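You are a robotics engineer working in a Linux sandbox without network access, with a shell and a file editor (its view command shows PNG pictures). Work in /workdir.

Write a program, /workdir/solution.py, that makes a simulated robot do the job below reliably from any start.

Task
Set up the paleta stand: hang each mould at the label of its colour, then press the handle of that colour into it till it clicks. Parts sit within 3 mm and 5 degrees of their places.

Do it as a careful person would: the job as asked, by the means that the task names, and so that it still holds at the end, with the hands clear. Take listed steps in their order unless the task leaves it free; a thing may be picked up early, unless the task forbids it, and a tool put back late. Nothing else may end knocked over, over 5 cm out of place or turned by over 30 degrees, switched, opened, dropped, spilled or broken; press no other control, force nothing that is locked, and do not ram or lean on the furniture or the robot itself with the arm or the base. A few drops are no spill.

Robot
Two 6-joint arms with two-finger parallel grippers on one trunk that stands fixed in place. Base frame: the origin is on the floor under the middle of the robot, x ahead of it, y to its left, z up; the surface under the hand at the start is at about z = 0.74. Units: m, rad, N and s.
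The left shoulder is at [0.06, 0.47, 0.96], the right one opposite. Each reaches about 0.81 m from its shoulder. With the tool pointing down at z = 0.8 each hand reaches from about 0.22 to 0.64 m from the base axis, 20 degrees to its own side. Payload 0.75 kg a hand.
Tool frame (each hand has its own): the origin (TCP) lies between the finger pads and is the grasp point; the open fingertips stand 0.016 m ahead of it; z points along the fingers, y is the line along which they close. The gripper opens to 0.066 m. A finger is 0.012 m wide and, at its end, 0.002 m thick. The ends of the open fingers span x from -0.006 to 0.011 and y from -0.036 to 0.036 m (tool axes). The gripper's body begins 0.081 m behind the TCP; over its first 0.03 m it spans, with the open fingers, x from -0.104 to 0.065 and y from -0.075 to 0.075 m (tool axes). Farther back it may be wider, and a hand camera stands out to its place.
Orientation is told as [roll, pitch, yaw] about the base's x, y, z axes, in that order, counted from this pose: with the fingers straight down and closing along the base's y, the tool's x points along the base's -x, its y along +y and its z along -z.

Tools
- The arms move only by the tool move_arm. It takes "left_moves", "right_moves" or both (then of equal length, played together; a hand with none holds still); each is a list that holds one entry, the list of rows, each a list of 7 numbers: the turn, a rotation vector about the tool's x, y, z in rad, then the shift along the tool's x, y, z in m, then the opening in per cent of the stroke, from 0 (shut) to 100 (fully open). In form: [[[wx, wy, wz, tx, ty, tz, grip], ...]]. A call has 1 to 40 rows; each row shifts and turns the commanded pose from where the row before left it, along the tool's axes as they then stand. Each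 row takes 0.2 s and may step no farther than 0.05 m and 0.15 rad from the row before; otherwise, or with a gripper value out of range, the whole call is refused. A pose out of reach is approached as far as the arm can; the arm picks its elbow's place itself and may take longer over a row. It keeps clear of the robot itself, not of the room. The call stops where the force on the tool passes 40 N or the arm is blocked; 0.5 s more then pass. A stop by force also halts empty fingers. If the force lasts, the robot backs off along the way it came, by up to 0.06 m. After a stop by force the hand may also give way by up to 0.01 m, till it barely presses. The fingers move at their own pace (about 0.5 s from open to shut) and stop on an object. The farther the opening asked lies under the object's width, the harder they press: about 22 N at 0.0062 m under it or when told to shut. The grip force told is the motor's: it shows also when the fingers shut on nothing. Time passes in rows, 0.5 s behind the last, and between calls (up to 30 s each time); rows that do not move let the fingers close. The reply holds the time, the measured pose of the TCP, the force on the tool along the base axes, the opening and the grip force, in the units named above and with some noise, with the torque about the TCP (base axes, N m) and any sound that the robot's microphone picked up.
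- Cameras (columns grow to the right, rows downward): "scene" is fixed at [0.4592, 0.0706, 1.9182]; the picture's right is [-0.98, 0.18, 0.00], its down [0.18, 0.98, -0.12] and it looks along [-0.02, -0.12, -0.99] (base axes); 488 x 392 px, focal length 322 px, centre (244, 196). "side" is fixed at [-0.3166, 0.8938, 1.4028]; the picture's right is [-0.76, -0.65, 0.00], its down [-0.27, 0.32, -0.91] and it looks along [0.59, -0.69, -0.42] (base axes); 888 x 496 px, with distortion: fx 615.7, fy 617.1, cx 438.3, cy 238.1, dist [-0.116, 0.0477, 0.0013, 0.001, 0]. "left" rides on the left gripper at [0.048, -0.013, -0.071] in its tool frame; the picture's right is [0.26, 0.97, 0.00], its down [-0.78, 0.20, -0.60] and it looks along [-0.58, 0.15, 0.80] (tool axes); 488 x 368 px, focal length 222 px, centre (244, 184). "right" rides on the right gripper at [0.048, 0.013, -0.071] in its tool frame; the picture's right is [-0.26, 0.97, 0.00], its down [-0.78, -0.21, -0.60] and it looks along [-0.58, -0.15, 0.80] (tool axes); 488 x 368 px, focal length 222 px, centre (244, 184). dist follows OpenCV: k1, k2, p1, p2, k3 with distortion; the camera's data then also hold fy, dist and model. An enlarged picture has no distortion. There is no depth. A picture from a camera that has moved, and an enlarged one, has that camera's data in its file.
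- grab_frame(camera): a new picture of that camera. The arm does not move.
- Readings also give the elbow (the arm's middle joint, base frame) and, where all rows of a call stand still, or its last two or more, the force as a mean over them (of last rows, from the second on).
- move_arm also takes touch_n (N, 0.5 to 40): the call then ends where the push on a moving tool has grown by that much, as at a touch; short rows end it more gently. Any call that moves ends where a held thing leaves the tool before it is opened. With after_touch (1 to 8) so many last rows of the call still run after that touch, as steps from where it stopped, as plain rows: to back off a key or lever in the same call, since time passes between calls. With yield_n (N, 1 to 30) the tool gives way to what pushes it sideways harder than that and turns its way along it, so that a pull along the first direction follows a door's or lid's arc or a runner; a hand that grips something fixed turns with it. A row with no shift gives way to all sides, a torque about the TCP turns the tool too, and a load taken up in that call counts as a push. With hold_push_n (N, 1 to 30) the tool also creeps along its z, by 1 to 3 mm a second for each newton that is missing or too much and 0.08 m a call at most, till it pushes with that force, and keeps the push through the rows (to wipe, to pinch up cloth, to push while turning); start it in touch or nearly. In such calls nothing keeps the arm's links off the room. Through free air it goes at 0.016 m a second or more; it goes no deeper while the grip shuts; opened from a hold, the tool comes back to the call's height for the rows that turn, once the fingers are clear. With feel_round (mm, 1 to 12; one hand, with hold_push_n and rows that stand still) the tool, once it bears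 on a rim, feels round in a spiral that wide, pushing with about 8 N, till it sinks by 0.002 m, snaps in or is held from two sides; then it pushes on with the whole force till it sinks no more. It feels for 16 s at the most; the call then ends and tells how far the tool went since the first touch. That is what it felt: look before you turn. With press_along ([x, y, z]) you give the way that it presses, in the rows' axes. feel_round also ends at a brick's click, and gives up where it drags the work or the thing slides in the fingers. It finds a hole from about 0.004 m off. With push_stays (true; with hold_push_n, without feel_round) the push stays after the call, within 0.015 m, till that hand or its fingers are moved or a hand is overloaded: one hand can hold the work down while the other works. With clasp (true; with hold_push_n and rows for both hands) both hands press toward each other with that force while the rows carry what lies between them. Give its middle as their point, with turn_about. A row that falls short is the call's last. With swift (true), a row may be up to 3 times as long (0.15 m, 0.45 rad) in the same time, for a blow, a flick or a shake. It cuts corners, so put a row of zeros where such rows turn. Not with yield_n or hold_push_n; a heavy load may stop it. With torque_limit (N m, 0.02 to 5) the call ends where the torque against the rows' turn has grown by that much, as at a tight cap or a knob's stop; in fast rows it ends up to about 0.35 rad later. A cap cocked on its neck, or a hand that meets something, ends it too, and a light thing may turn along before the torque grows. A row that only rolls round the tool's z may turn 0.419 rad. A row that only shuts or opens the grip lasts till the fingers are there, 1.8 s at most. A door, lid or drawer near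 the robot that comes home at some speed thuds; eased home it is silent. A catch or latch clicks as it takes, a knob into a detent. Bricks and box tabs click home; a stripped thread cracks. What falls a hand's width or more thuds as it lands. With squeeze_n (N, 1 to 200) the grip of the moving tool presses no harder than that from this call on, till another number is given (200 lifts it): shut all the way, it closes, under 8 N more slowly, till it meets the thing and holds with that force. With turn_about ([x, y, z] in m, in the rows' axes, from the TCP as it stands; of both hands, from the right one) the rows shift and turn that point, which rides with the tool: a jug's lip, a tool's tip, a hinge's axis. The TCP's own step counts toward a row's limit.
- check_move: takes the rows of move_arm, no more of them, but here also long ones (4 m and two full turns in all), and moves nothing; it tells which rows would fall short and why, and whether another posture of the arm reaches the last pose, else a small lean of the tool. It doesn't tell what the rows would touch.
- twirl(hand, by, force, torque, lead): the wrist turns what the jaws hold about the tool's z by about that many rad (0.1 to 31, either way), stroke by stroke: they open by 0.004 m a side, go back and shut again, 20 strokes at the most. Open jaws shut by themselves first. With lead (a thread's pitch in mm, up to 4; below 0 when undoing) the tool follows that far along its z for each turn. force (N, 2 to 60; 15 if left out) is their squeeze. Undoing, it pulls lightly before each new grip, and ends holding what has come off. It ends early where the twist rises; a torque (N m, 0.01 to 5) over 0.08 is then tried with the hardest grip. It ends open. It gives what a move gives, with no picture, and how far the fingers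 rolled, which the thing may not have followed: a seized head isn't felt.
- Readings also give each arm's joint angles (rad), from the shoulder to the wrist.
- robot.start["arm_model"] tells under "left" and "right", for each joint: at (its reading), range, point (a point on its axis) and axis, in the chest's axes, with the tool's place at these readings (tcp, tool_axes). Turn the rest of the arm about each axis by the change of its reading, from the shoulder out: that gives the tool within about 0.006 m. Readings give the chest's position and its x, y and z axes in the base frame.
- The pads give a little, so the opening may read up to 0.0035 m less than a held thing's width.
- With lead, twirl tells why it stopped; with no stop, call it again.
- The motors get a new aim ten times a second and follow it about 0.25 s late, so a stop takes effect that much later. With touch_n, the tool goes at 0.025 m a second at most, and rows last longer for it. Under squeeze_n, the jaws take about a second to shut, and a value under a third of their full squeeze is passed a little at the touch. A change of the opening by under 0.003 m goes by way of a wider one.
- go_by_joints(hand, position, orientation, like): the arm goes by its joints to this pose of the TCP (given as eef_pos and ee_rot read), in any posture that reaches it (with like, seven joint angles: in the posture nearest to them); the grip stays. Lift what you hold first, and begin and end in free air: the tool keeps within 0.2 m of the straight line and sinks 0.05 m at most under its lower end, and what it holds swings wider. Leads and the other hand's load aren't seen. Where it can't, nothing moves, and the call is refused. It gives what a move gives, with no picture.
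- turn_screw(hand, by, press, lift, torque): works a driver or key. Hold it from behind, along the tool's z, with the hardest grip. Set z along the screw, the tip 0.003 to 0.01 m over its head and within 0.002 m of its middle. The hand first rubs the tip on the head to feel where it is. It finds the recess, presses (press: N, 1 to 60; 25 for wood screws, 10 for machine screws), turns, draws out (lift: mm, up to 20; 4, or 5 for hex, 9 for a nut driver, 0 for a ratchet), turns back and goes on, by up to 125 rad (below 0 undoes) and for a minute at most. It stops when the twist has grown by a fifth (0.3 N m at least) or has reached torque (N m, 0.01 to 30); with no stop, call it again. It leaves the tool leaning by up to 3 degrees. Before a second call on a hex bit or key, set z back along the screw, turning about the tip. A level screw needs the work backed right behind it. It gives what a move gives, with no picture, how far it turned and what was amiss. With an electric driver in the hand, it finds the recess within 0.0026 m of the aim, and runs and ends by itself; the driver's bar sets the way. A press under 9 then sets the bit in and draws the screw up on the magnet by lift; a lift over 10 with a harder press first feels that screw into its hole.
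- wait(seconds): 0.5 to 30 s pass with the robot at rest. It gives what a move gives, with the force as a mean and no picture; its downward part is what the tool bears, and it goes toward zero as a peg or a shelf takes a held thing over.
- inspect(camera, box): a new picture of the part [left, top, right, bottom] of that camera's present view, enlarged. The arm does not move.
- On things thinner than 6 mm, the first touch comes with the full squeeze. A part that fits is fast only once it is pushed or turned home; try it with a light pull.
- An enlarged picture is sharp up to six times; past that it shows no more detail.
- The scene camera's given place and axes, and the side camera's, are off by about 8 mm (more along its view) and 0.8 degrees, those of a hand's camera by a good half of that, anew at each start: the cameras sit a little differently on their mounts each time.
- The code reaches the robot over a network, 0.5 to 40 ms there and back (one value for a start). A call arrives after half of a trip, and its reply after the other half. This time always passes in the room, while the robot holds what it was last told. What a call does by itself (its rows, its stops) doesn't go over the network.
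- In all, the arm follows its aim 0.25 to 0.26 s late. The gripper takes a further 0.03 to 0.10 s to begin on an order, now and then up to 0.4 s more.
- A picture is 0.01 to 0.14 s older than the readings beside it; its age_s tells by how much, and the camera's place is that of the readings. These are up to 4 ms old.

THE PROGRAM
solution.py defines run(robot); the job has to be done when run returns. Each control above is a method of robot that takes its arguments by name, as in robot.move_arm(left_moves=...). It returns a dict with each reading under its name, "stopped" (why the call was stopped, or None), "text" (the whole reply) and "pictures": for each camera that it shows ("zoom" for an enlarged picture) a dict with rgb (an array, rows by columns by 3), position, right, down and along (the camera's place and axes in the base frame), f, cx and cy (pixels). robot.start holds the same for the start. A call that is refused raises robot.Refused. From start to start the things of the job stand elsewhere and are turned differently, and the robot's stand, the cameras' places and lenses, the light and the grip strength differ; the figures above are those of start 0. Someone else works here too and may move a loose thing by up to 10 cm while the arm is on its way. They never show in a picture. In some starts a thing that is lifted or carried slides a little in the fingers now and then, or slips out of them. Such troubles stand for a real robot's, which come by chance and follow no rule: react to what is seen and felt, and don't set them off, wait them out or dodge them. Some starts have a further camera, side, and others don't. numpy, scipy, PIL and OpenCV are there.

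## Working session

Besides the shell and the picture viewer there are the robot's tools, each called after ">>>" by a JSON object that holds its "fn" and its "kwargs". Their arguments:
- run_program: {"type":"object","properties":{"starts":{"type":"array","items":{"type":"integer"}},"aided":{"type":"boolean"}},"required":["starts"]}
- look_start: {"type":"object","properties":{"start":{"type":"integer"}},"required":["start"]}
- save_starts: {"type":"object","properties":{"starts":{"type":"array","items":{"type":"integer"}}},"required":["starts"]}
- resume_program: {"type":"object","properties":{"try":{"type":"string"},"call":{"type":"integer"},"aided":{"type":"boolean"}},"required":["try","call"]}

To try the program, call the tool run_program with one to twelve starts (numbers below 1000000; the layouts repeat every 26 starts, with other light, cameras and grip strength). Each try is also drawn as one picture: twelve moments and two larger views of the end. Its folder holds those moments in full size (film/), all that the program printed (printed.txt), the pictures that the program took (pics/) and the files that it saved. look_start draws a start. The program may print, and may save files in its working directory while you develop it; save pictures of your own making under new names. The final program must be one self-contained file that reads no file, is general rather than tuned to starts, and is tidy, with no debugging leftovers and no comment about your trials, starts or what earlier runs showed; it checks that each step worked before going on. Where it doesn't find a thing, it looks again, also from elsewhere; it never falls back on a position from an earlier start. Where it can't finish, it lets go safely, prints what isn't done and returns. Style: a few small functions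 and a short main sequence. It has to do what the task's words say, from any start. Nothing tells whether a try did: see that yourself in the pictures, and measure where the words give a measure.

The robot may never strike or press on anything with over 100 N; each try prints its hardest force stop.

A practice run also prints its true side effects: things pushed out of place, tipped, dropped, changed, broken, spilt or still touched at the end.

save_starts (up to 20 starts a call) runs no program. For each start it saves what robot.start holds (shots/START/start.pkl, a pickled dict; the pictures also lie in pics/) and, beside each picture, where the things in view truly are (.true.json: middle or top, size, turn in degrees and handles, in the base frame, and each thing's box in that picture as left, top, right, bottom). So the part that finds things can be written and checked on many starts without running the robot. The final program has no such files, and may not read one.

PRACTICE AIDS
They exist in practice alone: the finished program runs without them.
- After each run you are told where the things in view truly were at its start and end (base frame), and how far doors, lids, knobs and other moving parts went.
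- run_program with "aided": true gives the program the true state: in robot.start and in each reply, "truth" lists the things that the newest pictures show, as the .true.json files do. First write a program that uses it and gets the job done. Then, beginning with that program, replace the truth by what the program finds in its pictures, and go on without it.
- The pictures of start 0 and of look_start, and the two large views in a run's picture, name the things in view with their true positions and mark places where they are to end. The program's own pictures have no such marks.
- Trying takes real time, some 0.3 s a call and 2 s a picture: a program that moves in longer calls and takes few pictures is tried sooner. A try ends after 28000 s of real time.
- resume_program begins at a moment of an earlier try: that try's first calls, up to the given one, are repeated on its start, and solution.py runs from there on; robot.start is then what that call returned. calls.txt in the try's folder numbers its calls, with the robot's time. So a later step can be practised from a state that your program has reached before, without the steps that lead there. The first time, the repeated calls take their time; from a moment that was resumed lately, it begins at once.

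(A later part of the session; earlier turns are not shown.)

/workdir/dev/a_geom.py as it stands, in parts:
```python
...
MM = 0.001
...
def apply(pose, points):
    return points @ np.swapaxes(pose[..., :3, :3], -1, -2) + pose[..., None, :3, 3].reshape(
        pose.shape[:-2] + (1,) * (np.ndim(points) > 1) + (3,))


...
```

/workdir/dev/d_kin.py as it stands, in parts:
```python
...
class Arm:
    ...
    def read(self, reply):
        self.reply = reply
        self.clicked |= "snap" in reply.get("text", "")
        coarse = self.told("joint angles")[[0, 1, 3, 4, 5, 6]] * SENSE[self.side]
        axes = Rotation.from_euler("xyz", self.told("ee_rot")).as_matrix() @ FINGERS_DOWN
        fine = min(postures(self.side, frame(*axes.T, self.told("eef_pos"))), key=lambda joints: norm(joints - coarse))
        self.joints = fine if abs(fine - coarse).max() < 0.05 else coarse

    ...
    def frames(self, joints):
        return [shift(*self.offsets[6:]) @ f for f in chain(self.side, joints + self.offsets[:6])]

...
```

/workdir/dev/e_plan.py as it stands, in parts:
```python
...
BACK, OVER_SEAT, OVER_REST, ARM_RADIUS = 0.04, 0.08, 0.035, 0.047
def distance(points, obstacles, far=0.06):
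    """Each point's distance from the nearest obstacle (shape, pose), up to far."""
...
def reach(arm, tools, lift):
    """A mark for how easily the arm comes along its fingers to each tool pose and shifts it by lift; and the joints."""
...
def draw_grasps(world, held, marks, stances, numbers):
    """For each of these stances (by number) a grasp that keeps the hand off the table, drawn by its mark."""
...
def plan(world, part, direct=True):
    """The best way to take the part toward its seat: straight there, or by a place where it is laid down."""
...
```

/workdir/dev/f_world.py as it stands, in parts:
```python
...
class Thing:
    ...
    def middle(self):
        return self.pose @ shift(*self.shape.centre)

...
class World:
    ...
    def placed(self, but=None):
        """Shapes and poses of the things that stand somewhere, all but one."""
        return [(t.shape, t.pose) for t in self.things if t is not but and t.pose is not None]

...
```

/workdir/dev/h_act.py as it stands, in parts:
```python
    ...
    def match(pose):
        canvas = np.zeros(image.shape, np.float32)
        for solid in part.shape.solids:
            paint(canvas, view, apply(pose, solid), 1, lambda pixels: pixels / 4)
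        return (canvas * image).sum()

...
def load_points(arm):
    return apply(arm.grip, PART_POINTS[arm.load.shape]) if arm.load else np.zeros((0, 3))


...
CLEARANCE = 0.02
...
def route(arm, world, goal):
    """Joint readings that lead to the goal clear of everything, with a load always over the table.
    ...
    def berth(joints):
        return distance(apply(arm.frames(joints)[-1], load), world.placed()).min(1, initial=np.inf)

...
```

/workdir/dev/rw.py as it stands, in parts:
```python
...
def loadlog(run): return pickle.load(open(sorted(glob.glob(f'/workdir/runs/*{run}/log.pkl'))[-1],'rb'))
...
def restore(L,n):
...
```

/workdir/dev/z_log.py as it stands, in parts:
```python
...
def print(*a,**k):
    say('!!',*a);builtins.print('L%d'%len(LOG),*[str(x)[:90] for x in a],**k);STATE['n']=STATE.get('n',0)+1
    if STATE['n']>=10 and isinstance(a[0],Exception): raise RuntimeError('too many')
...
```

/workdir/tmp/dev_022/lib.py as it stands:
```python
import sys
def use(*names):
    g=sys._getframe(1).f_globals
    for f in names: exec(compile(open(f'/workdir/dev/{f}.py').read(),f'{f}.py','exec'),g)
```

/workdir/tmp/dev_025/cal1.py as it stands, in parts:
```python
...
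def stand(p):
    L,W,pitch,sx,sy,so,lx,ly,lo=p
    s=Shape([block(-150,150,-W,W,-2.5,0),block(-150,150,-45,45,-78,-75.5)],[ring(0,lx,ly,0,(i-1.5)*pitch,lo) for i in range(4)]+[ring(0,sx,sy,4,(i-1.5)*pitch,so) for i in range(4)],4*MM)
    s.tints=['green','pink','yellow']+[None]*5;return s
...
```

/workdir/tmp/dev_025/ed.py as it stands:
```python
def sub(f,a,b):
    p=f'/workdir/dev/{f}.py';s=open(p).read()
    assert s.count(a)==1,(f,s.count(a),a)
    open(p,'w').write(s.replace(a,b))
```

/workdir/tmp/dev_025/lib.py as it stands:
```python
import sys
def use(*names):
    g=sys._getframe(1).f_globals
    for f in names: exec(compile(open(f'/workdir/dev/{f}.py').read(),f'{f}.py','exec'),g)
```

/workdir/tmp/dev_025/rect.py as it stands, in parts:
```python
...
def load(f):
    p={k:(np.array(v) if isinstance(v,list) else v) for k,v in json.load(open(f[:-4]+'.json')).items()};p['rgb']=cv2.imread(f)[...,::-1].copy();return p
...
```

View /tmp/sheet_3006b.png

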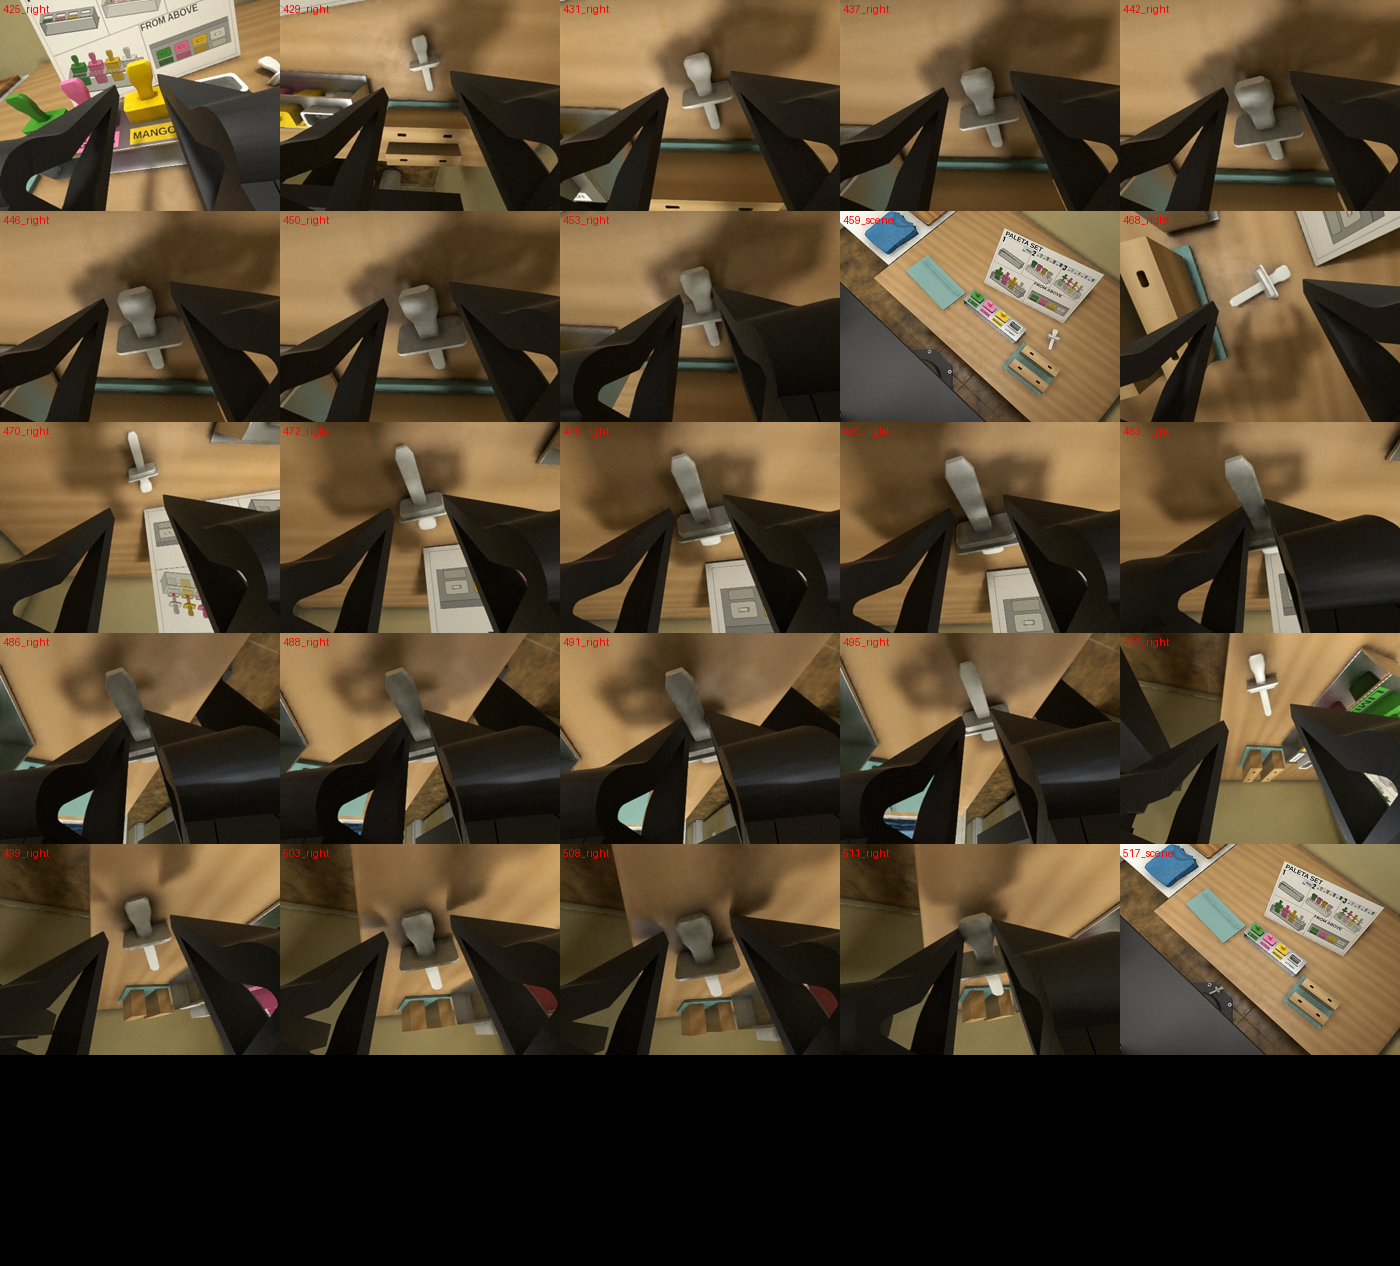

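```bash
cd /workdir/dev; ls -t | head -50; cat z_log.py | head -120; cat mk.sh; cat lg.sh
```

```text
final_candidate_3.py
e_plan.py
d_kin.py
h_act.py
final_candidate_2.py
t_up2.py
f_world.py
t_sync.py
t_up.py
final_candidate_1.py
z_log.py
g_find.py
pl3.py
i_main.py
t_le2.py
t_le.py
t_ev2.py
t_det2.py
rw.py
g_survey.py
t_edge2.py
t_edge.py
a_geom.py
c_fit.py
t_wb3.py
t_wb2.py
t_wb.py
t_e.py
t_load4.py
e10.py
t_route2.py
t_near.py
t_route.py
b_shapes.py
t_load3.py
t5.py
t_load2.py
t_load.py
truth.py
jumps.py
e9.py
t_det.py
t1.py
t2.py
t4.py
ds.py
t3.py
crop.py
show.py
lg.sh


import pickle,time,traceback,sys,builtins
np.set_printoptions(precision=1,suppress=True,linewidth=200)
def dg(v): return np.r_[np.degrees(v[:3]),v[3:]*1000].round(1)
LOG=[];TXT=[];STATE={}
def say(*a): TXT.append(' '.join(map(str,a)))
def print(*a,**k):
    say('!!',*a);builtins.print('L%d'%len(LOG),*[str(x)[:90] for x in a],**k);STATE['n']=STATE.get('n',0)+1
    if STATE['n']>=10 and isinstance(a[0],Exception): raise RuntimeError('too many')
def ab(t): return ''.join(w[0] for w in t.name.split()) if ' ' in t.name else t.name[:2]
FITS=[]
_compare=World.compare
def compare(self,eye,view,thing,starts=60):
    f=_compare(self,eye,view,thing,starts)
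    if not STATE.get('det') and f.due>20: FITS.append('%s:%d/%d'%(ab(thing),f.found,f.due))
    return f
World.compare=compare
_detect=detect
def detect(world,eye,view,thing):
    STATE['det']=1
    try: r=_detect(world,eye,view,thing)
    finally: STATE['det']=0
    FITS.append('[%s %s]'%(ab(thing),'%d/%d m%d'%(r[1].found,r[1].due,r[0]) if r[1] else '-'));return r
_check=check_load
def check_load(arm,world,view):
    g=arm.grip;f=_check(arm,world,view);FITS.append('load:%d/%d d%s'%(f.found,f.due,dg(gap(g,inv(arm.tool())@f.pose))));return f
def rel(world,arm,truth):
    T={t['name']:t for t in truth};out=''
    p=arm.load or world.task
    if p.shape not in PART_POINTS or world.stand.pose is None: return ''
    t=T.get(p.name.replace(' ',' paleta '));s=T.get('paleta stand')
    P=arm.tool()@arm.grip if arm.load else p.pose
    if t is None or P is None: return ''
    c=apply(P,p.shape.centre);e=(c-t['centre'])*1000
    out='E%s tilt %.0f/%.0f'%(e.round(0),np.degrees(np.arccos(np.clip(P[2,2],-1,1))),t['tilt'])
    if s is not None and arm.load: out+=' rel%s'%(e-(world.stand.middle()[:3,3]-s['centre'])*1000).round(0)
    return out
def snapshot(world,pic,pose,arm=None,truth=None):
    LOG.append(dict(truth=truth,pic={**pic,'rgb':cv2.imencode('.jpg',pic['rgb'],[1,97,cv2.IMWRITE_JPEG_SAMPLING_FACTOR,cv2.IMWRITE_JPEG_SAMPLING_FACTOR_444])[1]},cam=pose,poses={t.name:t.pose for t in world.things},doubt=world.doubt.astype('f4'),table=(world.front,world.right),
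      side=arm and arm.side,tool=arm and arm.tool(),load=arm and arm.load and arm.load.name,grip=arm and arm.grip,opening=arm and float(arm.told('opening')),joints=arm and arm.joints,offsets=arm and arm.offsets.copy(),mount=arm and arm.mount,gains=arm.gains if arm else None))
_look=look
def look(arm,world,target=None,picture=None):
    if len(LOG)>260: raise RuntimeError('too long')
    reply={} if picture else arm.robot.grab_frame(camera=arm.side);p=picture or reply['pictures'][arm.side];before=arm.tool();t0=time.process_time();FITS.clear()
    try: return _look(arm,world,target,p)
    finally:
        snapshot(world,p,arm.camera(),arm,reply.get("truth"))
        say('L%d'%(len(LOG)-1),arm.side[0],'t%.0f'%arm.reply['time_s'],'d',dg(gap(before,arm.tool())),*FITS,rel(world,arm,reply.get('truth',[])),'%.1fs'%(time.process_time()-t0));FITS.clear()
_overview=overview
def overview(robot,p): STATE['ov']=_overview(robot,p);return STATE['ov']
_survey=survey
def survey(world):
    FITS.clear();_survey(world);snapshot(world,STATE['ov'],world.eye.pose);say('L%d'%(len(LOG)-1),'SURVEY',*FITS);FITS.clear()
_examine=examine
def examine(world,thing):
    try: _examine(world,thing)
    finally:
        if FITS: say('  examined',ab(thing),*FITS);FITS.clear()
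_follow=Arm.follow
def follow(self,path):
    q0=self.joints
    try: _follow(self,path)
    finally:
        e=gap(self.frames(path[-1])[-1],self.tool())
        say('     mv %s %3.0f err'%(self.side[0],1000*norm(gap(self.frames(q0)[-1],self.tool())[3:])),dg(e),'q',np.round(self.joints,2).tolist() if abs(q0-self.joints).max()>.3 else '','F',self.told('ft_force'),'o%.1f'%(self.told('opening')*1000),*[l[:150] for l in self.reply['text'].split('\n') if not l.startswith(('left','right','chest','time','head','stops so'))])
Arm.follow=follow
def desc(G,wd): return 'w%d p%d'%(wd*1000,np.degrees(np.arccos(np.clip(-G[2,2],-1,1))))+('^' if G[2,0]>0 else 'v')
_pick=pick
def pick(world,part,way):
    s='%s %s%.0f %s%s'%(ab(part),way.arm.side[0],way.mark,desc(way.grasp,way.width),'' if way.rest is None else '>');say('## pick',s,part.middle()[:3,3]*1000);STATE.setdefault('steps',[]).append(s.split()[0]+s.split()[1]+s[-1].strip('^v'))
    _pick(world,part,way)
def wrap(name):
    f=globals()[name]
    def g(*a,**k):
        say('##',name);return f(*a,**k)
    globals()[name]=g
for n in ("hang","press","lay_down","let_go","recover","peek"): wrap(n)
_run=run
def run(robot):
    t0=time.time()
    try: _run(robot)
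    except Exception: say(traceback.format_exc());builtins.print(traceback.format_exc()[-300:])
    builtins.print(' '.join(STATE.get('steps',[])),'| looks',len(LOG),'cpu %.0f real %.0f'%(time.process_time(),time.time()-t0))
    open('log.txt','w').write('\n'.join(TXT));pickle.dump(LOG,open('log.pkl','wb'))
#!/bin/bash
# mk.sh [z_log]
cd /workdir/dev; for f in a_geom b_shapes c_fit d_kin e_plan f_world g_survey g_find h_act i_main "$@"; do cat $f.py; done > /workdir/solution.py
python3 -m pyflakes /workdir/solution.py 2>/dev/null | grep -v redefin; cd /workdir; python3 -c "import solution" && wc -l solution.py; rm -rf __pycache__
#!/bin/bash
# lg.sh run from to [nomv]
f=$(ls -d /workdir/runs/*$1)/log.txt
awk -v a=$2 -v b=$3 '/^L[0-9]+ /{n=substr($1,2)+0} n>=a && n<=b' $f | { if [ -n "$4" ]; then grep -v "^     mv"; else cat; fi; } | sed -E 's/ +/ /g; s/\[ /[/g; s/ \]/]/g; s/-0\. /0 /g; s/\. / /g; s/\.\]/]/g; s/ 0\.[0-9]s$//; s/head pan, tilt: [^]]*]//; s/stops so far: [0-9]*, the hardest at [0-9]* N//; s/the force on the tool passed its limit/F/' | cut -c1-${W:-190}
```

```bash
cd /workdir/dev; cat d_kin.py; nproc; free -g
```

```text
# ---------------------------------------------------------------- kinematics

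SHOULDER = {"left": np.array([0.06, 0.47, 0.96]), "right": np.array([0.06, -0.47, 0.96])}
KINK, UPPER, FOREARM, HAND = 0.05955, 0.3, 0.3, 0.1997
AXES = (2, 1, 1, 2, 1, 2)
LINKS = ((0, 0, 0), (0, 0, 0), (KINK, 0, UPPER), (0, 0, FOREARM), (0, 0, 0), (0, 0, 0))
LIMITS = np.array([[-2.95, -1.7, 0.36, -2.95, -1.73, -2.95], [2.95, 1.13, 3.0, 2.95, 2.1, 2.95]])
SENSE = {"left": np.array([-1, 1, 1, -1, 1, -1]), "right": np.ones(6)}
FINGERS_DOWN = np.diag([-1.0, 1.0, -1.0])
OPEN, LEAST_OUTREACH, ELBOW_ROOM = 0.066, 0.125, 0.045
SAG = np.array([0, 56, 15, 100, 50, 0])
FRICTION, LOADED_FRICTION = np.array([2.7, 12, 7, 2, 4, 2]), np.array([0, 20, 0, 60, 0, 0])


def spin(axis, angle):
    """Poses that turn about the x, y or z axis (0, 1, 2) by these angles."""
    i, j = (axis + 1) % 3, (axis + 2) % 3
    poses = np.tile(np.eye(4), np.shape(angle) + (1, 1))
    poses[..., i, i] = poses[..., j, j] = np.cos(angle)
    poses[..., j, i], poses[..., i, j] = np.sin(angle), -np.sin(angle)
    return poses


def chain(side, joints):
    """The frame of each joint, then that of the tool."""
    frames = [shift(*SHOULDER[side])]
    for k, (axis, link) in enumerate(zip(AXES, LINKS)):
        frames.append(frames[-1] @ shift(*link) @ spin(axis, joints[..., k]))
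    return frames[1:] + [frames[-1] @ shift(0, 0, HAND)]


def jacobian(side, joints, point):
    """Turn and shift of a point that rides on the tool, for a turn of each joint."""
    frames = chain(side, joints)
    return np.array([np.r_[f[:3, a], np.cross(f[:3, a], point - f[:3, 3])] for f, a in zip(frames, AXES)]).T


def postures(side, poses):
    """The joint angles for these tool poses, with the wrist bent one way and the other; nan if out of reach."""
    wrist = poses[..., :3, 3] - HAND * poses[..., :3, 2] - SHOULDER[side]
    upper, kink = np.hypot(KINK, UPPER), np.arctan2(KINK, UPPER)
    cosine = ((wrist ** 2).sum(-1) - upper ** 2 - FOREARM ** 2) / (2 * upper * FOREARM)
    bend = np.arccos(np.where(abs(cosine) <= 1, cosine, np.nan))
    lean = np.arctan2(norm(wrist[..., :2], axis=-1), wrist[..., 2])
    q1, q3 = np.arctan2(wrist[..., 1], wrist[..., 0]), bend + kink
    q2 = lean - np.arctan2(FOREARM * np.sin(bend), upper + FOREARM * cosine) - kink
    w = spin(1, -q2 - q3) @ spin(2, -q1) @ poses
    return np.stack([np.stack([q1, q2, q3, np.arctan2(s * w[..., 1, 2], s * w[..., 0, 2]),
                               s * np.arccos(np.clip(w[..., 2, 2], -1, 1)),
                               np.arctan2(s * w[..., 2, 1], -s * w[..., 2, 0])], -1) for s in (1, -1)])


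def outreach(joints):
    """How far the wrist is from the upright axis of the shoulder. Near that axis the force reading runs wild."""
    lean, bend = joints[..., 1], joints[..., 2]
    return KINK * np.cos(lean) + UPPER * np.sin(lean) + FOREARM * np.sin(lean + bend)


def slack(side, joints, way):
    """How far from their aims weight and friction leave the joints, when they have turned this way (1 or -1)."""
    frames = chain(side, joints)
    weight = frames[-1][:3, 3] - 0.11 * frames[-1][:3, 2]
    lever = -jacobian(side, joints, weight)[5]
    return (lever * SAG - way * (FRICTION + abs(lever) * LOADED_FRICTION)) * 0.001


def miss(a, b, upward=0.7):
    """One number for how far apart two poses are, in metres; their height counts by the share upward."""
    return norm(gap(a, b) * [0.05, 0.05, 0.05, 1, 1, upward])


class Trouble(Exception):
    """A step did not go as it should."""


class Arm:
    """One arm. Its offsets (of the six joints, then of its base) turn what it reads into where it truly is.

    The arms share the list in_step, which holds the one whose commanded pose is known: a stop changes that of both.
    """

    def __init__(self, robot, side, in_step):
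        self.robot, self.side, self.in_step, self.opening = robot, side, in_step, OPEN
        self.offsets, self.way, self.bias = np.zeros(9), np.ones(6), np.zeros((2, 6))
        self.load = self.grip = self.width = self.aim = self.wall = None
        self.deliveries, self.clicked, self.grounded = 0, False, False
        self.read(robot.start)
        self.looked_from = self.joints
        self.gains = colour_gains(robot.start["pictures"][side])
        self.told_mount = self.mount = inv(self.tool()) @ camera_pose(robot.start["pictures"][side])

    def told(self, name):
        return np.array(self.reply[f"{self.side}_{name}"])

    def read(self, reply):
        self.reply = reply
        self.clicked |= "snap" in reply.get("text", "")
        coarse = self.told("joint angles")[[0, 1, 3, 4, 5, 6]] * SENSE[self.side]
        axes = Rotation.from_euler("xyz", self.told("ee_rot")).as_matrix() @ FINGERS_DOWN
        fine = min(postures(self.side, frame(*axes.T, self.told("eef_pos"))), key=lambda joints: norm(joints - coarse))
        self.joints = fine if abs(fine - coarse).max() < 0.05 else coarse

    def picture(self):
        return self.robot.grab_frame(camera=self.side)["pictures"][self.side]

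    def frames(self, joints):
        return [shift(*self.offsets[6:]) @ f for f in chain(self.side, joints + self.offsets[:6])]

    def tool(self):
        return self.frames(self.joints)[-1]

    def camera(self):
        return self.tool() @ self.mount

    def fingers(self, tool):
        return [(shape, tool @ shift(*Y * side * self.told("opening") / 2)) for shape, side in zip(FINGERS, (1, -1))]

    def body(self):
        frames = self.frames(self.joints)
        return [(UPPER_ARM, frames[1]), (LOWER_ARM, frames[2]), (GRIPPER, frames[-1])]

    def motion(self, point):
        """How a change of the offsets moves a point that rides on the tool."""
        return np.c_[jacobian(self.side, self.joints + self.offsets[:6], point - self.offsets[6:]), np.eye(6)[:, 3:]]

    def correct(self, step):
        self.offsets += step

    def solve(self, poses):
        """Joint readings for these tool poses, with the wrist bent one way and the other; nan if there are none."""
        joints = postures(self.side, shift(*-self.offsets[6:]) @ poses) - self.offsets[:6]
        joints[~((joints > LIMITS[0]) & (joints < LIMITS[1])).all(-1)] = np.nan
        return joints

    def elbow_room(self, joints):
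        """How far the back of the elbow stays from the wall on the right, counted up to a safe distance."""
        swing, lean = joints[..., 0], joints[..., 1]
        sideways = np.sin(swing) * (0.34 * np.sin(lean) - 0.045 * np.cos(lean)) - 0.05 * abs(np.cos(swing))
        return np.minimum(SHOULDER[self.side][1] + sideways - self.wall, ELBOW_ROOM)

    def at_ease(self):
        """The aims that hold the arm where it is without pressing on anything."""
        return self.joints - slack(self.side, self.joints, 0)

    def sync(self, joints):
        """Goes to joints close by, which makes the commanded pose known."""
        pose = chain(self.side, joints)[-1]
        self.read(self.robot.go_by_joints(
            hand=self.side, position=pose[:3, 3].tolist(), like=np.insert(joints * SENSE[self.side], 2, 0).tolist(),
            orientation=Rotation.from_matrix(pose[:3, :3] @ FINGERS_DOWN).as_euler("xyz").tolist()))
        self.aim, self.in_step[:] = joints, [self]
        self.check_stop()

    def check_stop(self):
        if "leant on" in self.reply["text"]:
            print(f"the {self.side} arm leant on something")
        if self.reply["stopped"]:
            self.aim, self.in_step[:] = self.joints, []
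            raise Trouble(f"the {self.side} arm was stopped: {self.reply['stopped']}")

    def rows(self, aim):
        """The rows that take the joints' aims straight to these. None ends with the wrist quite straight."""
        for count in itertools.count(1 + int(abs(aim - self.aim).max() / 0.2)):
            aims = np.linspace(self.aim, aim, count + 1)
            aims[1:, 4] = np.copysign(abs(aims[1:, 4]).clip(0.04), aims[1:, 4])
            poses = chain(self.side, aims)[-1]
            steps = np.array([gap(np.eye(4), step) for step in inv(poses[:-1]) @ poses[1:]])
            if norm(steps[:, :3], axis=1).max() < 0.149 and norm(steps[:, 3:], axis=1).max() < 0.049:
                self.aim = aims[-1]
                return [[*step, 100 * self.opening / OPEN] for step in steps.tolist()]

    def send(self, aims):
        """Moves the joints' aims through these."""
        rows = [row for aim in aims for row in self.rows(aim)]
        for first in range(0, len(rows), 40):
            self.read(self.robot.move_arm(**{f"{self.side}_moves": [rows[first:first + 40]]}))
            self.check_stop()
            astray = first + 40 >= len(rows) and abs(self.joints - self.aim).max() > 0.5
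            if astray or "as far as the arm can" in self.reply["text"]:
                self.sync(self.at_ease())
                raise Trouble(f"the {self.side} arm fell short")

    def set_opening(self, opening):
        self.opening = min(opening, OPEN)
        self.send([self.aim])

    def follow(self, path):
        """Moves the joints through a path, aiming past it by what weight and friction will take."""
        aims, last = [], self.joints
        for joints in path:
            self.way = np.where(abs(joints - last) > 0.0015, np.sign(joints - last), self.way)
            aims.append(joints - slack(self.side, joints, self.way) - np.where(self.way > 0, *self.bias))
            last = joints
        self.send(aims)

    def swing(self, path):
        """Follows a long path, pausing at its corners. At its end the friction is no longer what it was."""
        if self not in self.in_step:
            self.sync(self.at_ease())
        self.bias *= 0
        self.follow(np.repeat(path, 2, axis=0)[:-1])

    def line(self, goal, step=0.015):
        """Joint readings along the straight way to this tool pose."""
        start = self.tool()
        whole = gap(start, goal)
        count = 1 + int(max(norm(whole[:3]) / 0.1, norm(whole[3:]) / step))
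        poses = np.array([nudged(start, whole * (k + 1) / count) for k in range(count)])
        path = self.solve(poses)[int(self.joints[4] + self.offsets[4] < 0)]
        if not abs(np.diff([self.joints, *path], axis=0)).max() < 0.8:
            raise Trouble(f"the {self.side} arm has no straight way")
        return path

    def creep(self, goal):
        """Goes straight to a tool pose, bit by bit so as to stop early where something is in the way."""
        for joints in self.line(goal, 0.013):
            aim, start = self.frames(joints)[-1], self.tool()
            self.follow([joints])
            lag = gap(self.tool(), aim)[3:] * [1, 1, 0.65] @ unit(gap(start, aim)[3:])
            self.grounded, short = self.told("ft_force")[2] > 12, miss(self.tool(), goal, 1) > 6 * MM
            if self.grounded:
                self.shift_by(2 * MM * Z)
            if lag > 7 * MM or self.grounded and short:
                raise Trouble(f"something is in the {self.side} hand's way")
            error = np.clip(self.joints - joints, -0.012, 0.012)
            self.bias = np.clip(self.bias + 0.7 * error * [self.way > 0, self.way < 0], -0.015, 0.015)

    def glide(self, goal, within, upward):
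        """Creeps to a tool pose, and corrects till it is within that distance of it."""
        stops = []
        for _ in range(3):
            self.creep(goal)
            stops.append(self.tool())
            if self.grounded or miss(stops[-1], goal, upward) < within:
                return
        if miss(stops[-1], goal, 1) > 3.5 * MM and max(miss(stops[0], stop, 1) for stop in stops) < 1.5 * MM:
            raise Trouble(f"something holds the {self.side} hand back")

    def feel_down(self, force):
        """Presses straight down, feeling round for the way in."""
        self.read(self.robot.move_arm(**{f"{self.side}_moves": [[[0] * 6 + [100 * self.opening / OPEN]] * 2]},
                                      hold_push_n=force, feel_round=5, press_along=(-self.tool()[2, :3]).tolist()))
        self.aim, self.in_step[:] = self.joints, []

    def shift_by(self, vector, step=0.015):
        self.follow(self.line(shift(*vector) @ self.tool(), step))
2
               total        used        free      shared  buff/cache   available
Mem:               3           0           3           0           0           3
Swap:              0           0           0
```

```bash
cd /workdir/dev; cat pl3.py; echo ------; cat t_route2.py; echo -----; cat t_up2.py | head -50; echo ----; cat rw.py; ls /workdir/runs/*/log.pkl | wc -l; ls /workdir/runs/*/log.pkl | sed 's/.*runs\///; s/_start.*//' | uniq -c
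```

```text
exec(open('/workdir/dev/rw.py').read())
def desc(G,wd): return 'w%d p%d'%(wd*1000,np.degrees(np.arccos(np.clip(-G[2,2],-1,1))))+('^' if G[2,0]>0 else 'v')
for a_ in sys.argv[1:]:
    run,n,name,seed=a_.split(',');L=loadlog(run);w,_,_=restore(L,int(n));w.chance=np.random.default_rng(int(seed));p=next(t for t in w.parts if t.name==name.replace('_',' '));o='';t0=time.time()
    for k in range(6):
        m,a,G,wd,pl,_=plan(w,p)
        if not np.isfinite(m): o+=' FAIL';break
        o+=' %s%.0f %s'%(a.side[0],m,desc(G,wd))
        if pl is None:break
        p.pose=pl;o+=' > %s'%(p.middle()[:2,3]*1000).round()
    print(a_,'%.0fs'%(time.time()-t0),o,flush=True)
------
exec(open('/workdir/dev/rw.py').read())
import time
np.set_printoptions(precision=2,suppress=True,linewidth=200)
for run in sys.argv[1:]:
    L=loadlog(run);N=bad=0;T=0;least=1
    for n in range(4,len(L)):
        r=L[n]
        if r['side']!='right': continue
        p=L[n-1];q0=p['joints'] if p['side']=='right' else PARKED['right']
        if abs(q0-r['joints']).max()<0.8: continue
        w,arm,v=restore(L,n)
        for a,b in ((q0,r['joints']),(r['joints'],PARKED['right'])) if not r['load'] and n%3==0 else ((q0,r['joints']),):
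            arm.joints=a;t0=time.time();N+=1
            if room(arm,np.array([a]),arm.opening,w.obstacles(),0.04,load_points(arm))[0]<0: N-=1;continue
            try: route(arm,w,b)
            except Trouble: bad+=1;print('  ',n,r['load'],a,b,room(arm,np.array([a,b]),arm.opening,w.obstacles()+[w.by_the_wall],0.04,load_points(arm))*1000)
            T+=time.time()-t0
    print(run,'right',round(w.right,3),bad,'of',N,'%.1fs'%(T/N),flush=True)
-----
from lib import use
use('a_geom','b_shapes','c_fit','d_kin','dbg')
out=[]
for p in sorted(glob.glob('/workdir/runs/0[234]*/log.pkl')):
    T=pickle.load(open(p,'rb'))
    if 'table' not in T[-1]: continue
    q=np.array([r['joints'] for r in T if r['side']=='right']);a=Arm.__new__(Arm);a.side='right';a.wall=T[-1]['table'][1]
    out.append((round(float(a.elbow_room(q).min()),3),p[14:-8]))
print(sorted(out)[:12],len(out))
----
from lib import use
use('a_geom','b_shapes','c_fit','d_kin','e_plan','f_world','g_survey','g_find','h_act','i_main','dbg')
class Rb: pass
def loadlog(run): return pickle.load(open(sorted(glob.glob(f'/workdir/runs/*{run}/log.pkl'))[-1],'rb'))
def picture(r): return {**r['pic'],'rgb':cv2.imdecode(r['pic']['rgb'],1)}
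def restore(L,n):
    rb=Rb();rb.start=pickle.load(open('/workdir/shots/0/start.pkl','rb'));w=World(rb);r=L[n]
    w.set_table(*r['table']);w.doubt=r['doubt'].astype(float)
    for t in w.things: t.pose=r['poses'][t.name]
    if w.stand.pose is not None:
      for p in w.parts:
        if p.pose is not None and norm(p.pose[:3,3]-(w.stand.pose@SEATS[p.colour])[:3,3])<.004: p.carrier=w.stand
    for a in w.arms:
        q=[x for x in L[:n+1] if x['side']==a.side][-1]
        a.offsets,a.mount,a.grip,a.joints=q['offsets'].copy(),q['mount'],q['grip'],q['joints']
        a.reply=dict(a.reply);a.reply[a.side+'_opening']=q['opening'];a.opening=q['opening'];a.width=q['opening']+.001;a.looked_from=a.joints
        if q is r: a.load=next((t for t in w.things if t.name==r['load']),None);arm=a
        else: a.joints=PARKED[a.side]
    w.eye.pose=[x for x in L[:n+1] if x['side'] is None][-1]['cam']
    return w,(arm if r['side'] else w.eye),View(picture(r),r['cam'],r['gains'] if r.get('gains') is not None else 1 if r['side'] else colour_gains(picture(r)))
114
      1 005
      1 008
      1 017
      1 018
      1 019
      4 021
      4 022
      8 023
     10 025
     12 026
     12 027
     12 032
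     12 033
     12 039
      4 042
     12 050
      6 052
      1 999/log.pkl
```

```bash
cd /workdir/dev; cat > t_edge3.py <<'EOF'
exec(open('/workdir/dev/rw.py').read())
import re
out=[];states=[]
for p in sorted(glob.glob('/workdir/runs/0[345]*/log.pkl')):
    L=pickle.load(open(p,'rb'));txt=open(p[:-3]+'txt').read().split('\n')
    if 'table' not in L[-1]: continue
    n=0;picked={};lay=False
    for line in txt:
        m=re.match(r'L(\d+) ',line)
        if m: n=int(m.group(1))
        m=re.match(r'## pick (\w\w) (\w)(-?\d+) (.*?) \[(.*)\]',line)
        if m:
            pos=np.array(m.group(5).split(),float)/1000
            if picked.get(m.group(1)): out.append((pos[0]-L[n]['table'][0],pos[1],m.group(1)[1]))
            picked[m.group(1)]=m.group(4).endswith('>')
            if m.group(4).endswith('>'): states.append((p[14:-8],n,m.group(1)))
d=np.array([o[0] for o in out]);print(len(d),np.histogram(d,[0,.04,.05,.06,.08,.1,.13,.16,.2,1]))
pickle.dump(states,open('/tmp/states.pkl','wb'));print(len(states))
EOF
python3 t_edge3.py; grep -h -B3 -A12 "left the tool" /workdir/runs/0[345]*/log.txt | grep -c "left the tool"
```

```text
289 (array([  1,   0,  20,  55,  53,  39,  11,   8, 102]), array([0.  , 0.04, 0.05, 0.06, 0.08, 0.1 , 0.13, 0.16, 0.2 , 1.  ]))
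289
17
```

```bash
cd /workdir; cmp solution.py dev/final_candidate_3.py && echo same; cd dev; cat ed.py lib.py; grep -h -A14 "left the tool" /workdir/runs/0[345]*/log.txt | cut -c1-150 | grep -E "left the tool|## pick|SURVEY" | head -60
```

```text
same
def sub(f,a,b):
    p=f'/workdir/dev/{f}.py';s=open(p).read()
    assert s.count(a)==1,(f,s.count(a),a)
    open(p,'w').write(s.replace(a,b))
import sys
def use(*names):
    g=sys._getframe(1).f_globals
    for f in names: exec(compile(open(f'/workdir/dev/{f}.py').read(),f'{f}.py','exec'),g)
!! the left arm was stopped: stopped in row 13 (left hand): the held thing left the tool; the commanded pose is now the measured one
L20 SURVEY le:136/136 st:465/467 ho:224/241 bo:259/318 bo:265/318 gm:101/103 [pm 124/132 m114] ym:99/113 wm:96/112 gh:123/128 ph:111/115 yh:70/73 wh:1
## pick pm l-3 w56 p37^ [513.4 418.4 757.6]
     mv r   5 err [  10.4  -25.  -140.9   55.2  164.4    5.9] q  F [1.1 0.7 0.4] o0.0 stopped in row 1 (right hand): the held thing left the tool; the
!! the right arm was stopped: stopped in row 1 (right hand): the held thing left the tool; the commanded pose is now the measured one
L119 SURVEY le:136/136 st:355/358 ho:231/241 bo:275/318 gm:100/103 wm:104/108 gh:112/121 ph:60/60 yh:60/60 [wh 132/132 m136]
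## pick gh l-2 w24 p82^ [316.9  21.9 758.3]
     mv l   7 err [   4.1   -6.6 -104.6   23.6  239.2   17.1] q  F [-1.4  0.7  3.1] o0.0 stopped in row 1 (left hand): the held thing left the tool; t
!! the left arm was stopped: stopped in row 1 (left hand): the held thing left the tool; the commanded pose is now the measured one
L30 SURVEY le:136/136 st:451/455 ho:166/190 bo:315/318 gm:96/106 pm:106/107 [ym 93/94 m95] wm:80/94 wm:95/96 gh:110/123 ph:59/61 yh:82/99 yh:84/98 wh:
## pick wm l-4 w56 p105^> [397.2 367.6 765.8]
     mv l 202 err [-139.2   -2.4   90.9   -0.5  301.5    3.8] q  F [ 8.1 -1.2 -2.4] o0.0 stopped in row 8 (left hand): the held thing left the tool; t
!! the left arm was stopped: stopped in row 8 (left hand): the held thing left the tool; the commanded pose is now the measured one
L19 SURVEY le:119/119 st:432/454 ho:154/201 ho:155/198 [ho 155/198 m121] bo:308/341 gm:85/108 [pm 90/94 m86] ym:90/90 wm:90/90 gh:66/66 ph:111/122 yh:
## pick pm l-6 w56 p67^ [487.8 482.3 762.6]
     mv r  39 err [ 0.3 -0.3 -0.3  1.3  2.8  4. ] q  F [ 1.   2.9 -0.1] o0.0 stopped in row 3 (right hand): the held thing left the tool; the commande
!! the right arm was stopped: stopped in row 3 (right hand): the held thing left the tool; the commanded pose is now the measured one
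L50 SURVEY le:136/136 st:397/399 ho:229/241 bo:280/318 gm:99/103 pm:104/105 ym:104/106 [wm 113/115 m116] gh:123/128 ph:112/115 yh:70/73 wh:124/125
## pick wm r-4 w56 p67^ [304.1  15.8 753.4]
     mv r   3 err [ -91.3   65.1   57.  -115.9 -385.7 -182.1] q  F [-0.1  0.8  1.3] o0.0 stopped in row 1 (right hand): the held thing left the tool; 
!! the right arm was stopped: stopped in row 1 (right hand): the held thing left the tool; the commanded pose is now the measured one
L115 SURVEY le:119/119 st:315/317 ho:176/215 ho:171/215 bo:338/341 pm:100/108 wm:100/106 gh:43/65 ph:118/126 yh:63/64 [wh 115/125 m111]
## pick wh r-2 w24 p82^ [ 461.3 -516.5  758.6]
     mv r   4 err [ -0.    0.1   0.    0.    0.2 -31.2] q  F [-7.4 -1.9  0.2] o0.0 stopped in row 1 (right hand): the held thing left the tool; the co
L131 SURVEY le:119/119 st:315/317 ho:141/179 ho:148/177 bo:338/341 pm:97/108 gh:47/65 yh:64/64 wh:65/65
L134 SURVEY le:119/119 st:315/317 ho:177/215 ho:175/215 bo:334/341 pm:99/109 gh:44/65 [ph 117/127 m113] yh:64/64 wh:65/65
## pick ph r-11 w14 p82^> [ 651.2 -278.6  757.9]
     mv r  43 err [ 0.5 -0.  -0.3  1.1  1.8  7.6] q  F [3.8 7.6 0.6] o0.0 stopped in row 3 (right hand): the held thing left the tool; the commanded p
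!! the right arm was stopped: stopped in row 3 (right hand): the held thing left the tool; the commanded pose is now the measured one
L8 SURVEY le:138/138 st:479/505 ho:208/225 bo:322/322 gm:106/113 pm:108/115 [ym 106/114 m103] wm:103/115 gh:61/61 ph:124/130 yh:63/63 wh:90/92
## pick wm l-15 w46 p90v> [358.2 204.7 765.5]
!! the right arm was stopped: stopped in row 9 (right hand): the held thing left the tool; the commanded pose is now the measured one
L142 SURVEY le:138/138 st:378/403 ho:202/225 bo:330/332 gm:98/110 [pm 83/86 m82] ym:105/107 wm:101/105 gh:61/61 ph:122/129 yh:61/62 wh:88/92
## pick pm r-6 w31 p105^> [ 610.8 -574.7  765.6]
```

```bash
cd /workdir/dev; mkdir -p v3; cp a_geom.py b_shapes.py c_fit.py d_kin.py e_plan.py f_world.py g_survey.py g_find.py h_act.py i_main.py v3/; grep -n "on_table" *.py | grep -v "^final\|^t_"
python3 - <<'EOF'
from ed import sub
sub('f_world','''    def on_table(self, points, margin):
        """Whether these points are over the part of the table that the arms can reach."""
        x, y = points[..., 0], points[..., 1]
        return (x > self.front + margin) & (x < 0.75 - margin) & (y > self.right + margin) & (y < self.left - margin)
''','''    def from_edge(self, points):
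        """How far these points are inside the table's front edge and its two ends."""
        return np.min([points[..., 0] - self.front, points[..., 1] - self.right, self.left - points[..., 1]], 0)

    def on_table(self, points, margin):
        """Whether these points are over the part of the table that the arms can reach."""
        return (self.from_edge(points) > margin) & (points[..., 0] < 0.75 - margin)
''')
sub('e_plan','''BACK, OVER_SEAT, OVER_REST, ARM_RADIUS = 0.04, 0.08, 0.035, 0.047
''','''BACK, OVER_SEAT, OVER_REST, ARM_RADIUS, EDGE_ROOM = 0.04, 0.08, 0.035, 0.047, 0.12
''')
sub('e_plan','''        k, total = draw_grasps(world, held, marks, stances, numbers)
''','''        k, total = draw_grasps(world, held, marks, stances, numbers)
        total -= 70 * np.maximum(EDGE_ROOM - world.from_edge(places[:, :3, 3]), 0)
''')
EOF
cat > pl4.py <<'EOF'
import sys,os
old=sys.argv[1]=='old'
src=open('/workdir/dev/rw.py').read()
if old: src=src.replace("'e_plan'","'v3/e_plan'")
exec(src)
states=pickle.load(open('/tmp/states.pkl','rb'))
first=[];seen=set()
for run,n,ab_ in states:
    lay=int(run.split('start')[1])%26
    if (lay,ab_) in seen or run[:3] not in('039','050','052','042','033'): continue
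    seen.add((lay,ab_));first.append((run,n,ab_))
res={};cur=None
for run,n,ab_ in first:
    if cur!=run: L=loadlog(run);cur=run
    w,_,_=restore(L,n)
    for a in w.arms: a.load=None
    w.chance=np.random.default_rng(n);p=next(t for t in w.parts if ''.join(x[0] for x in t.name.split())==ab_)
    if p.pose is None or w.stand.pose is None: continue
    ms=[];es=[];t0=time.time()
    for k in range(6):
        m,a,G,wd,pl,pm=plan(w,p);ms.append(round(float(m),1))
        if not np.isfinite(m) or pl is None:break
        p.pose=pl;p.picks+=1;es.append(round(float(w.from_edge(p.middle()[:3,3])),3))
    res[(run,n,ab_)]=(ms,es,time.time()-t0)
    pickle.dump(res,open(f'/tmp/pl4_{sys.argv[1]}.pkl','wb'))
print(len(first))
EOF
(OMP_NUM_THREADS=1 timeout 560 python3 pl4.py old > /tmp/old.txt 2>&1 &) ; OMP_NUM_THREADS=1 timeout 560 python3 pl4.py new; sleep 3; cat /tmp/old.txt
cat > cmp4.py <<'EOF'
import pickle,numpy as np
A,B=(pickle.load(open(f'/tmp/pl4_{k}.pkl','rb')) for k in('old','new'))
ks=[k for k in A if k in B];print(len(ks))
for R in A,B:
    e=np.concatenate([R[k][1] for k in ks]);print('picks',sum(len(R[k][0]) for k in ks),'last mark',np.mean([max(R[k][0][-1],-30) for k in ks]).round(2),'edge',np.histogram(e,[0,.05,.06,.08,.1,.12,1])[0],'t',np.mean([R[k][2] for k in ks]).round(1))
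for k in ks:
    if len(A[k][0])!=len(B[k][0]) or abs(A[k][0][-1]-B[k][0][-1])>3: print(k,A[k][:2],B[k][:2])
EOF
python3 cmp4.py
```

```text
e_plan.py:164:    free = (distance(points, world.obstacles(part)[1:], 0.02).min(1) > 0.018) & world.on_table(points, 0.025).all(1)
f_world.py:65:    def on_table(self, points, margin):
g_find.py:51:    density = cv2.GaussianBlur(flat * ~too_large, (0, 0), 0.3 * radius / 0.002) * world.on_table(points, -radius)
g_find.py:102:    return [item[1:] for item in sorted(ranked, key=lambda item: -item[0]) if world.on_table(item[1][:3, 3], -0.04)][:count]
h_act.py:132:        over = world.on_table(points, 0.02) | (away.min(1) < 0.06) | (not arm.load)
h_act.py:306:    marks += 100 * distance(spots, world.placed(), 0.1) - 20 * ~world.on_table(spots, 0.1)
96
96
96
picks 197 last mark -1.58 edge [ 1  4 27 25 14 30] t 4.7
picks 193 last mark -1.9 edge [ 0  1  3 12 18 63] t 5.2
('033_start80', 22, 'ym') ([-7.4, -3.0], [0.086]) ([-7.5], [])
('033_start96', 50, 'pm') ([-18.0, -22.0, -17.1, -11.1, -6.2], [0.119, 0.1, 0.071, 0.121]) ([-18.0, -21.2, -10.0, -6.2], [0.119, 0.069, 0.143])
('039_start243', 48, 'ph') ([-9.1, -1.9], [0.074]) ([-10.3], [])
('050_start1023', 28, 'wm') ([-4.5, -0.5], [0.097]) ([-5.2], [])
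```

```bash
cd /workdir/dev; python3 - <<'EOF'
from ed import sub
sub('h_act','''    Near its two ends the way may be as tight as they are. A load may swing, so it gets a wider berth if it can.
''','''    Near its two ends the way may be as tight as they are. A load may swing or drop, so if it can it gets a wider
    berth and keeps away from the table's edges.
''')
sub('h_act','''        if wide and (berth(joints) < np.minimum((berth(ends) - MM + widening * away).min(1), 2.5 * CLEARANCE)).any():
            return False
''','''        if wide and world.from_edge(points).min() < min(world.from_edge(tips).min() - 0.01, EDGE_ROOM):
            return False
        if wide and (berth(joints) < np.minimum((berth(ends) - MM + widening * away).min(1), 2.5 * CLEARANCE)).any():
            return False
''')
EOF
cat > t_route3.py <<'EOF'
import sys
old=sys.argv[1]=='old'
src=open('/workdir/dev/rw.py').read()
if old: src=src.replace("'h_act'","'v3/h_act'")
exec(src)
import time
res={}
for run in sys.argv[2:]:
    L=loadlog(run)
    for n in range(4,len(L)):
        r,p=L[n],L[n-1]
        if not r['load'] or p['load']!=r['load'] or abs(p['joints']-r['joints']).max()<0.5: continue
        w,arm,v=restore(L,n);w.chance=np.random.default_rng(n);arm.joints=p['joints'];t0=time.time()
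        try: way=route(arm,w,r['joints'])
        except Trouble: res[run,n]=None;continue
        way=np.vstack([arm.joints,way]);q=np.vstack([np.linspace(a,b,40) for a,b in zip(way,way[1:])]);T=arm.frames(q)[-1]
        e=w.from_edge(T[:,:3,3]);b=distance(apply(T,load_points(arm)),w.placed()).min(1)
        res[run,n]=(e.min(),min(e[0],e[-1]),b.min(),min(b[0],b[-1]),T[:,2,3].max(),abs(np.diff(way,axis=0)).max(1).sum(),time.time()-t0)
pickle.dump(res,open(f'/tmp/r3_{sys.argv[1]}.pkl','wb'))
R=np.array([v for v in res.values() if v]);print(sys.argv[1],len(res),'fail',sum(v is None for v in res.values()),'edge',np.histogram(R[:,0],[-1,.03,.05,.08,.1,1])[0],'nearer than ends',(R[:,0]<np.minimum(R[:,1]-.012,.11)).sum(),'tight berth',(R[:,2]<np.minimum(R[:,3]-.003,.045)).sum(),'mean z,len,t',R[:,4:].mean(0).round(3),'max t',R[:,6].max().round(1))
EOF
RUNS=$(ls -d /workdir/runs/039_* /workdir/runs/050_* | xargs -n1 basename); (OMP_NUM_THREADS=1 timeout 500 python3 t_route3.py old $RUNS > /tmp/old.txt 2>&1 &) ; OMP_NUM_THREADS=1 timeout 500 python3 t_route3.py new $RUNS; sleep 5; cat /tmp/old.txt
```

```text
new 301 fail 3 edge [  1  22  67  36 172] nearer than ends 11 tight berth 26 mean z,len,t [1.02 2.69 0.24] max t 4.1
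```

```bash
sleep 20; cat /tmp/old.txt; cd /workdir/dev; python3 - <<'EOF'
import pickle,numpy as np
A,B=(pickle.load(open(f'/tmp/r3_{k}.pkl','rb')) for k in('old','new'))
print([k for k in A if A[k] is None],[k for k in B if B[k] is None])
for k in A:
    if A[k] and B[k] and (B[k][2]<A[k][2]-0.005 or B[k][4]>A[k][4]+0.04): print(k,np.round(A[k],3),np.round(B[k],3))
EOF
```

```text
old 301 fail 3 edge [  9  30  65  36 158] nearer than ends 59 tight berth 14 mean z,len,t [1.02 2.68 0.3 ] max t 5.2
[('039_start255', 69), ('039_start255', 116), ('050_start288', 94)] [('039_start255', 69), ('039_start255', 116), ('050_start288', 94)]
('039_start202', 57) [0.031 0.073 0.05  0.051 0.995 3.468 0.185] [0.073 0.073 0.036 0.051 0.97  3.19  0.149]
('039_start243', 108) [0.034 0.072 0.042 0.042 1.102 3.035 0.344] [0.072 0.072 0.025 0.042 1.044 2.847 1.144]
('039_start251', 66) [0.033 0.071 0.04  0.04  1.035 1.829 0.066] [0.071 0.071 0.021 0.04  1.018 1.442 0.303]
('039_start255', 78) [0.095 0.106 0.04  0.04  1.122 3.764 0.184] [0.106 0.106 0.021 0.04  0.981 3.518 0.235]
('039_start256', 60) [0.028 0.082 0.045 0.045 1.255 3.474 0.713] [0.061 0.082 0.027 0.045 0.91  3.027 1.381]
('039_start256', 78) [0.024 0.083 0.035 0.035 1.012 2.194 0.446] [0.08  0.083 0.023 0.035 0.827 1.968 0.759]
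('039_start261', 31) [0.048 0.061 0.035 0.035 0.828 2.223 0.264] [0.061 0.061 0.035 0.035 0.906 2.323 0.153]
('039_start261', 58) [0.024 0.09  0.032 0.032 1.072 2.445 0.275] [0.035 0.09  0.021 0.032 0.967 2.17  0.354]
('039_start261', 77) [0.027 0.063 0.039 0.039 1.005 3.672 0.201] [0.063 0.063 0.023 0.039 0.981 3.399 0.237]
('039_start261', 105) [0.054 0.075 0.04  0.04  1.133 2.998 0.269] [0.068 0.075 0.028 0.04  0.982 2.818 0.488]
('039_start82', 100) [0.062 0.106 0.04  0.04  1.116 2.74  0.445] [0.106 0.106 0.04  0.04  1.198 2.793 0.585]
('050_start1018', 19) [0.093 0.114 0.021 0.021 1.098 2.164 0.45 ] [0.11  0.114 0.021 0.021 1.167 2.244 0.224]
('050_start1033', 97) [0.031 0.119 0.01  0.01  1.016 2.018 0.373] [0.119 0.119 0.01  0.01  1.104 1.857 0.181]
('050_start19', 102) [0.033 0.052 0.013 0.013 0.902 4.527 0.203] [0.052 0.052 0.013 0.013 0.964 4.602 0.113]
('050_start25', 85) [0.024 0.068 0.043 0.043 1.107 1.775 0.225] [0.068 0.068 0.034 0.043 1.023 1.452 0.155]
('050_start288', 65) [0.062 0.106 0.021 0.021 1.041 1.854 0.172] [0.1   0.106 0.021 0.021 1.158 1.94  0.116]
('050_start3', 39) [0.085 0.104 0.034 0.034 0.839 2.29  0.277] [0.104 0.104 0.034 0.034 0.902 2.368 0.263]
('050_start71', 47) [0.052 0.094 0.035 0.035 0.884 2.687 0.395] [0.094 0.094 0.035 0.035 1.101 2.751 0.512]
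('050_start82', 19) [0.09  0.112 0.02  0.02  1.101 2.133 0.259] [0.108 0.112 0.02  0.02  1.167 2.194 0.223]
('050_start82', 42) [0.036 0.064 0.036 0.036 1.001 3.409 0.051] [0.058 0.064 0.036 0.036 1.18  3.687 0.05 ]
('050_start82', 51) [0.024 0.064 0.034 0.034 0.929 1.444 0.148] [0.064 0.064 0.023 0.034 0.872 1.061 0.334]
('050_start82', 60) [0.049 0.067 0.046 0.046 1.208 3.853 0.157] [0.067 0.067 0.024 0.046 0.972 3.358 0.162]
```

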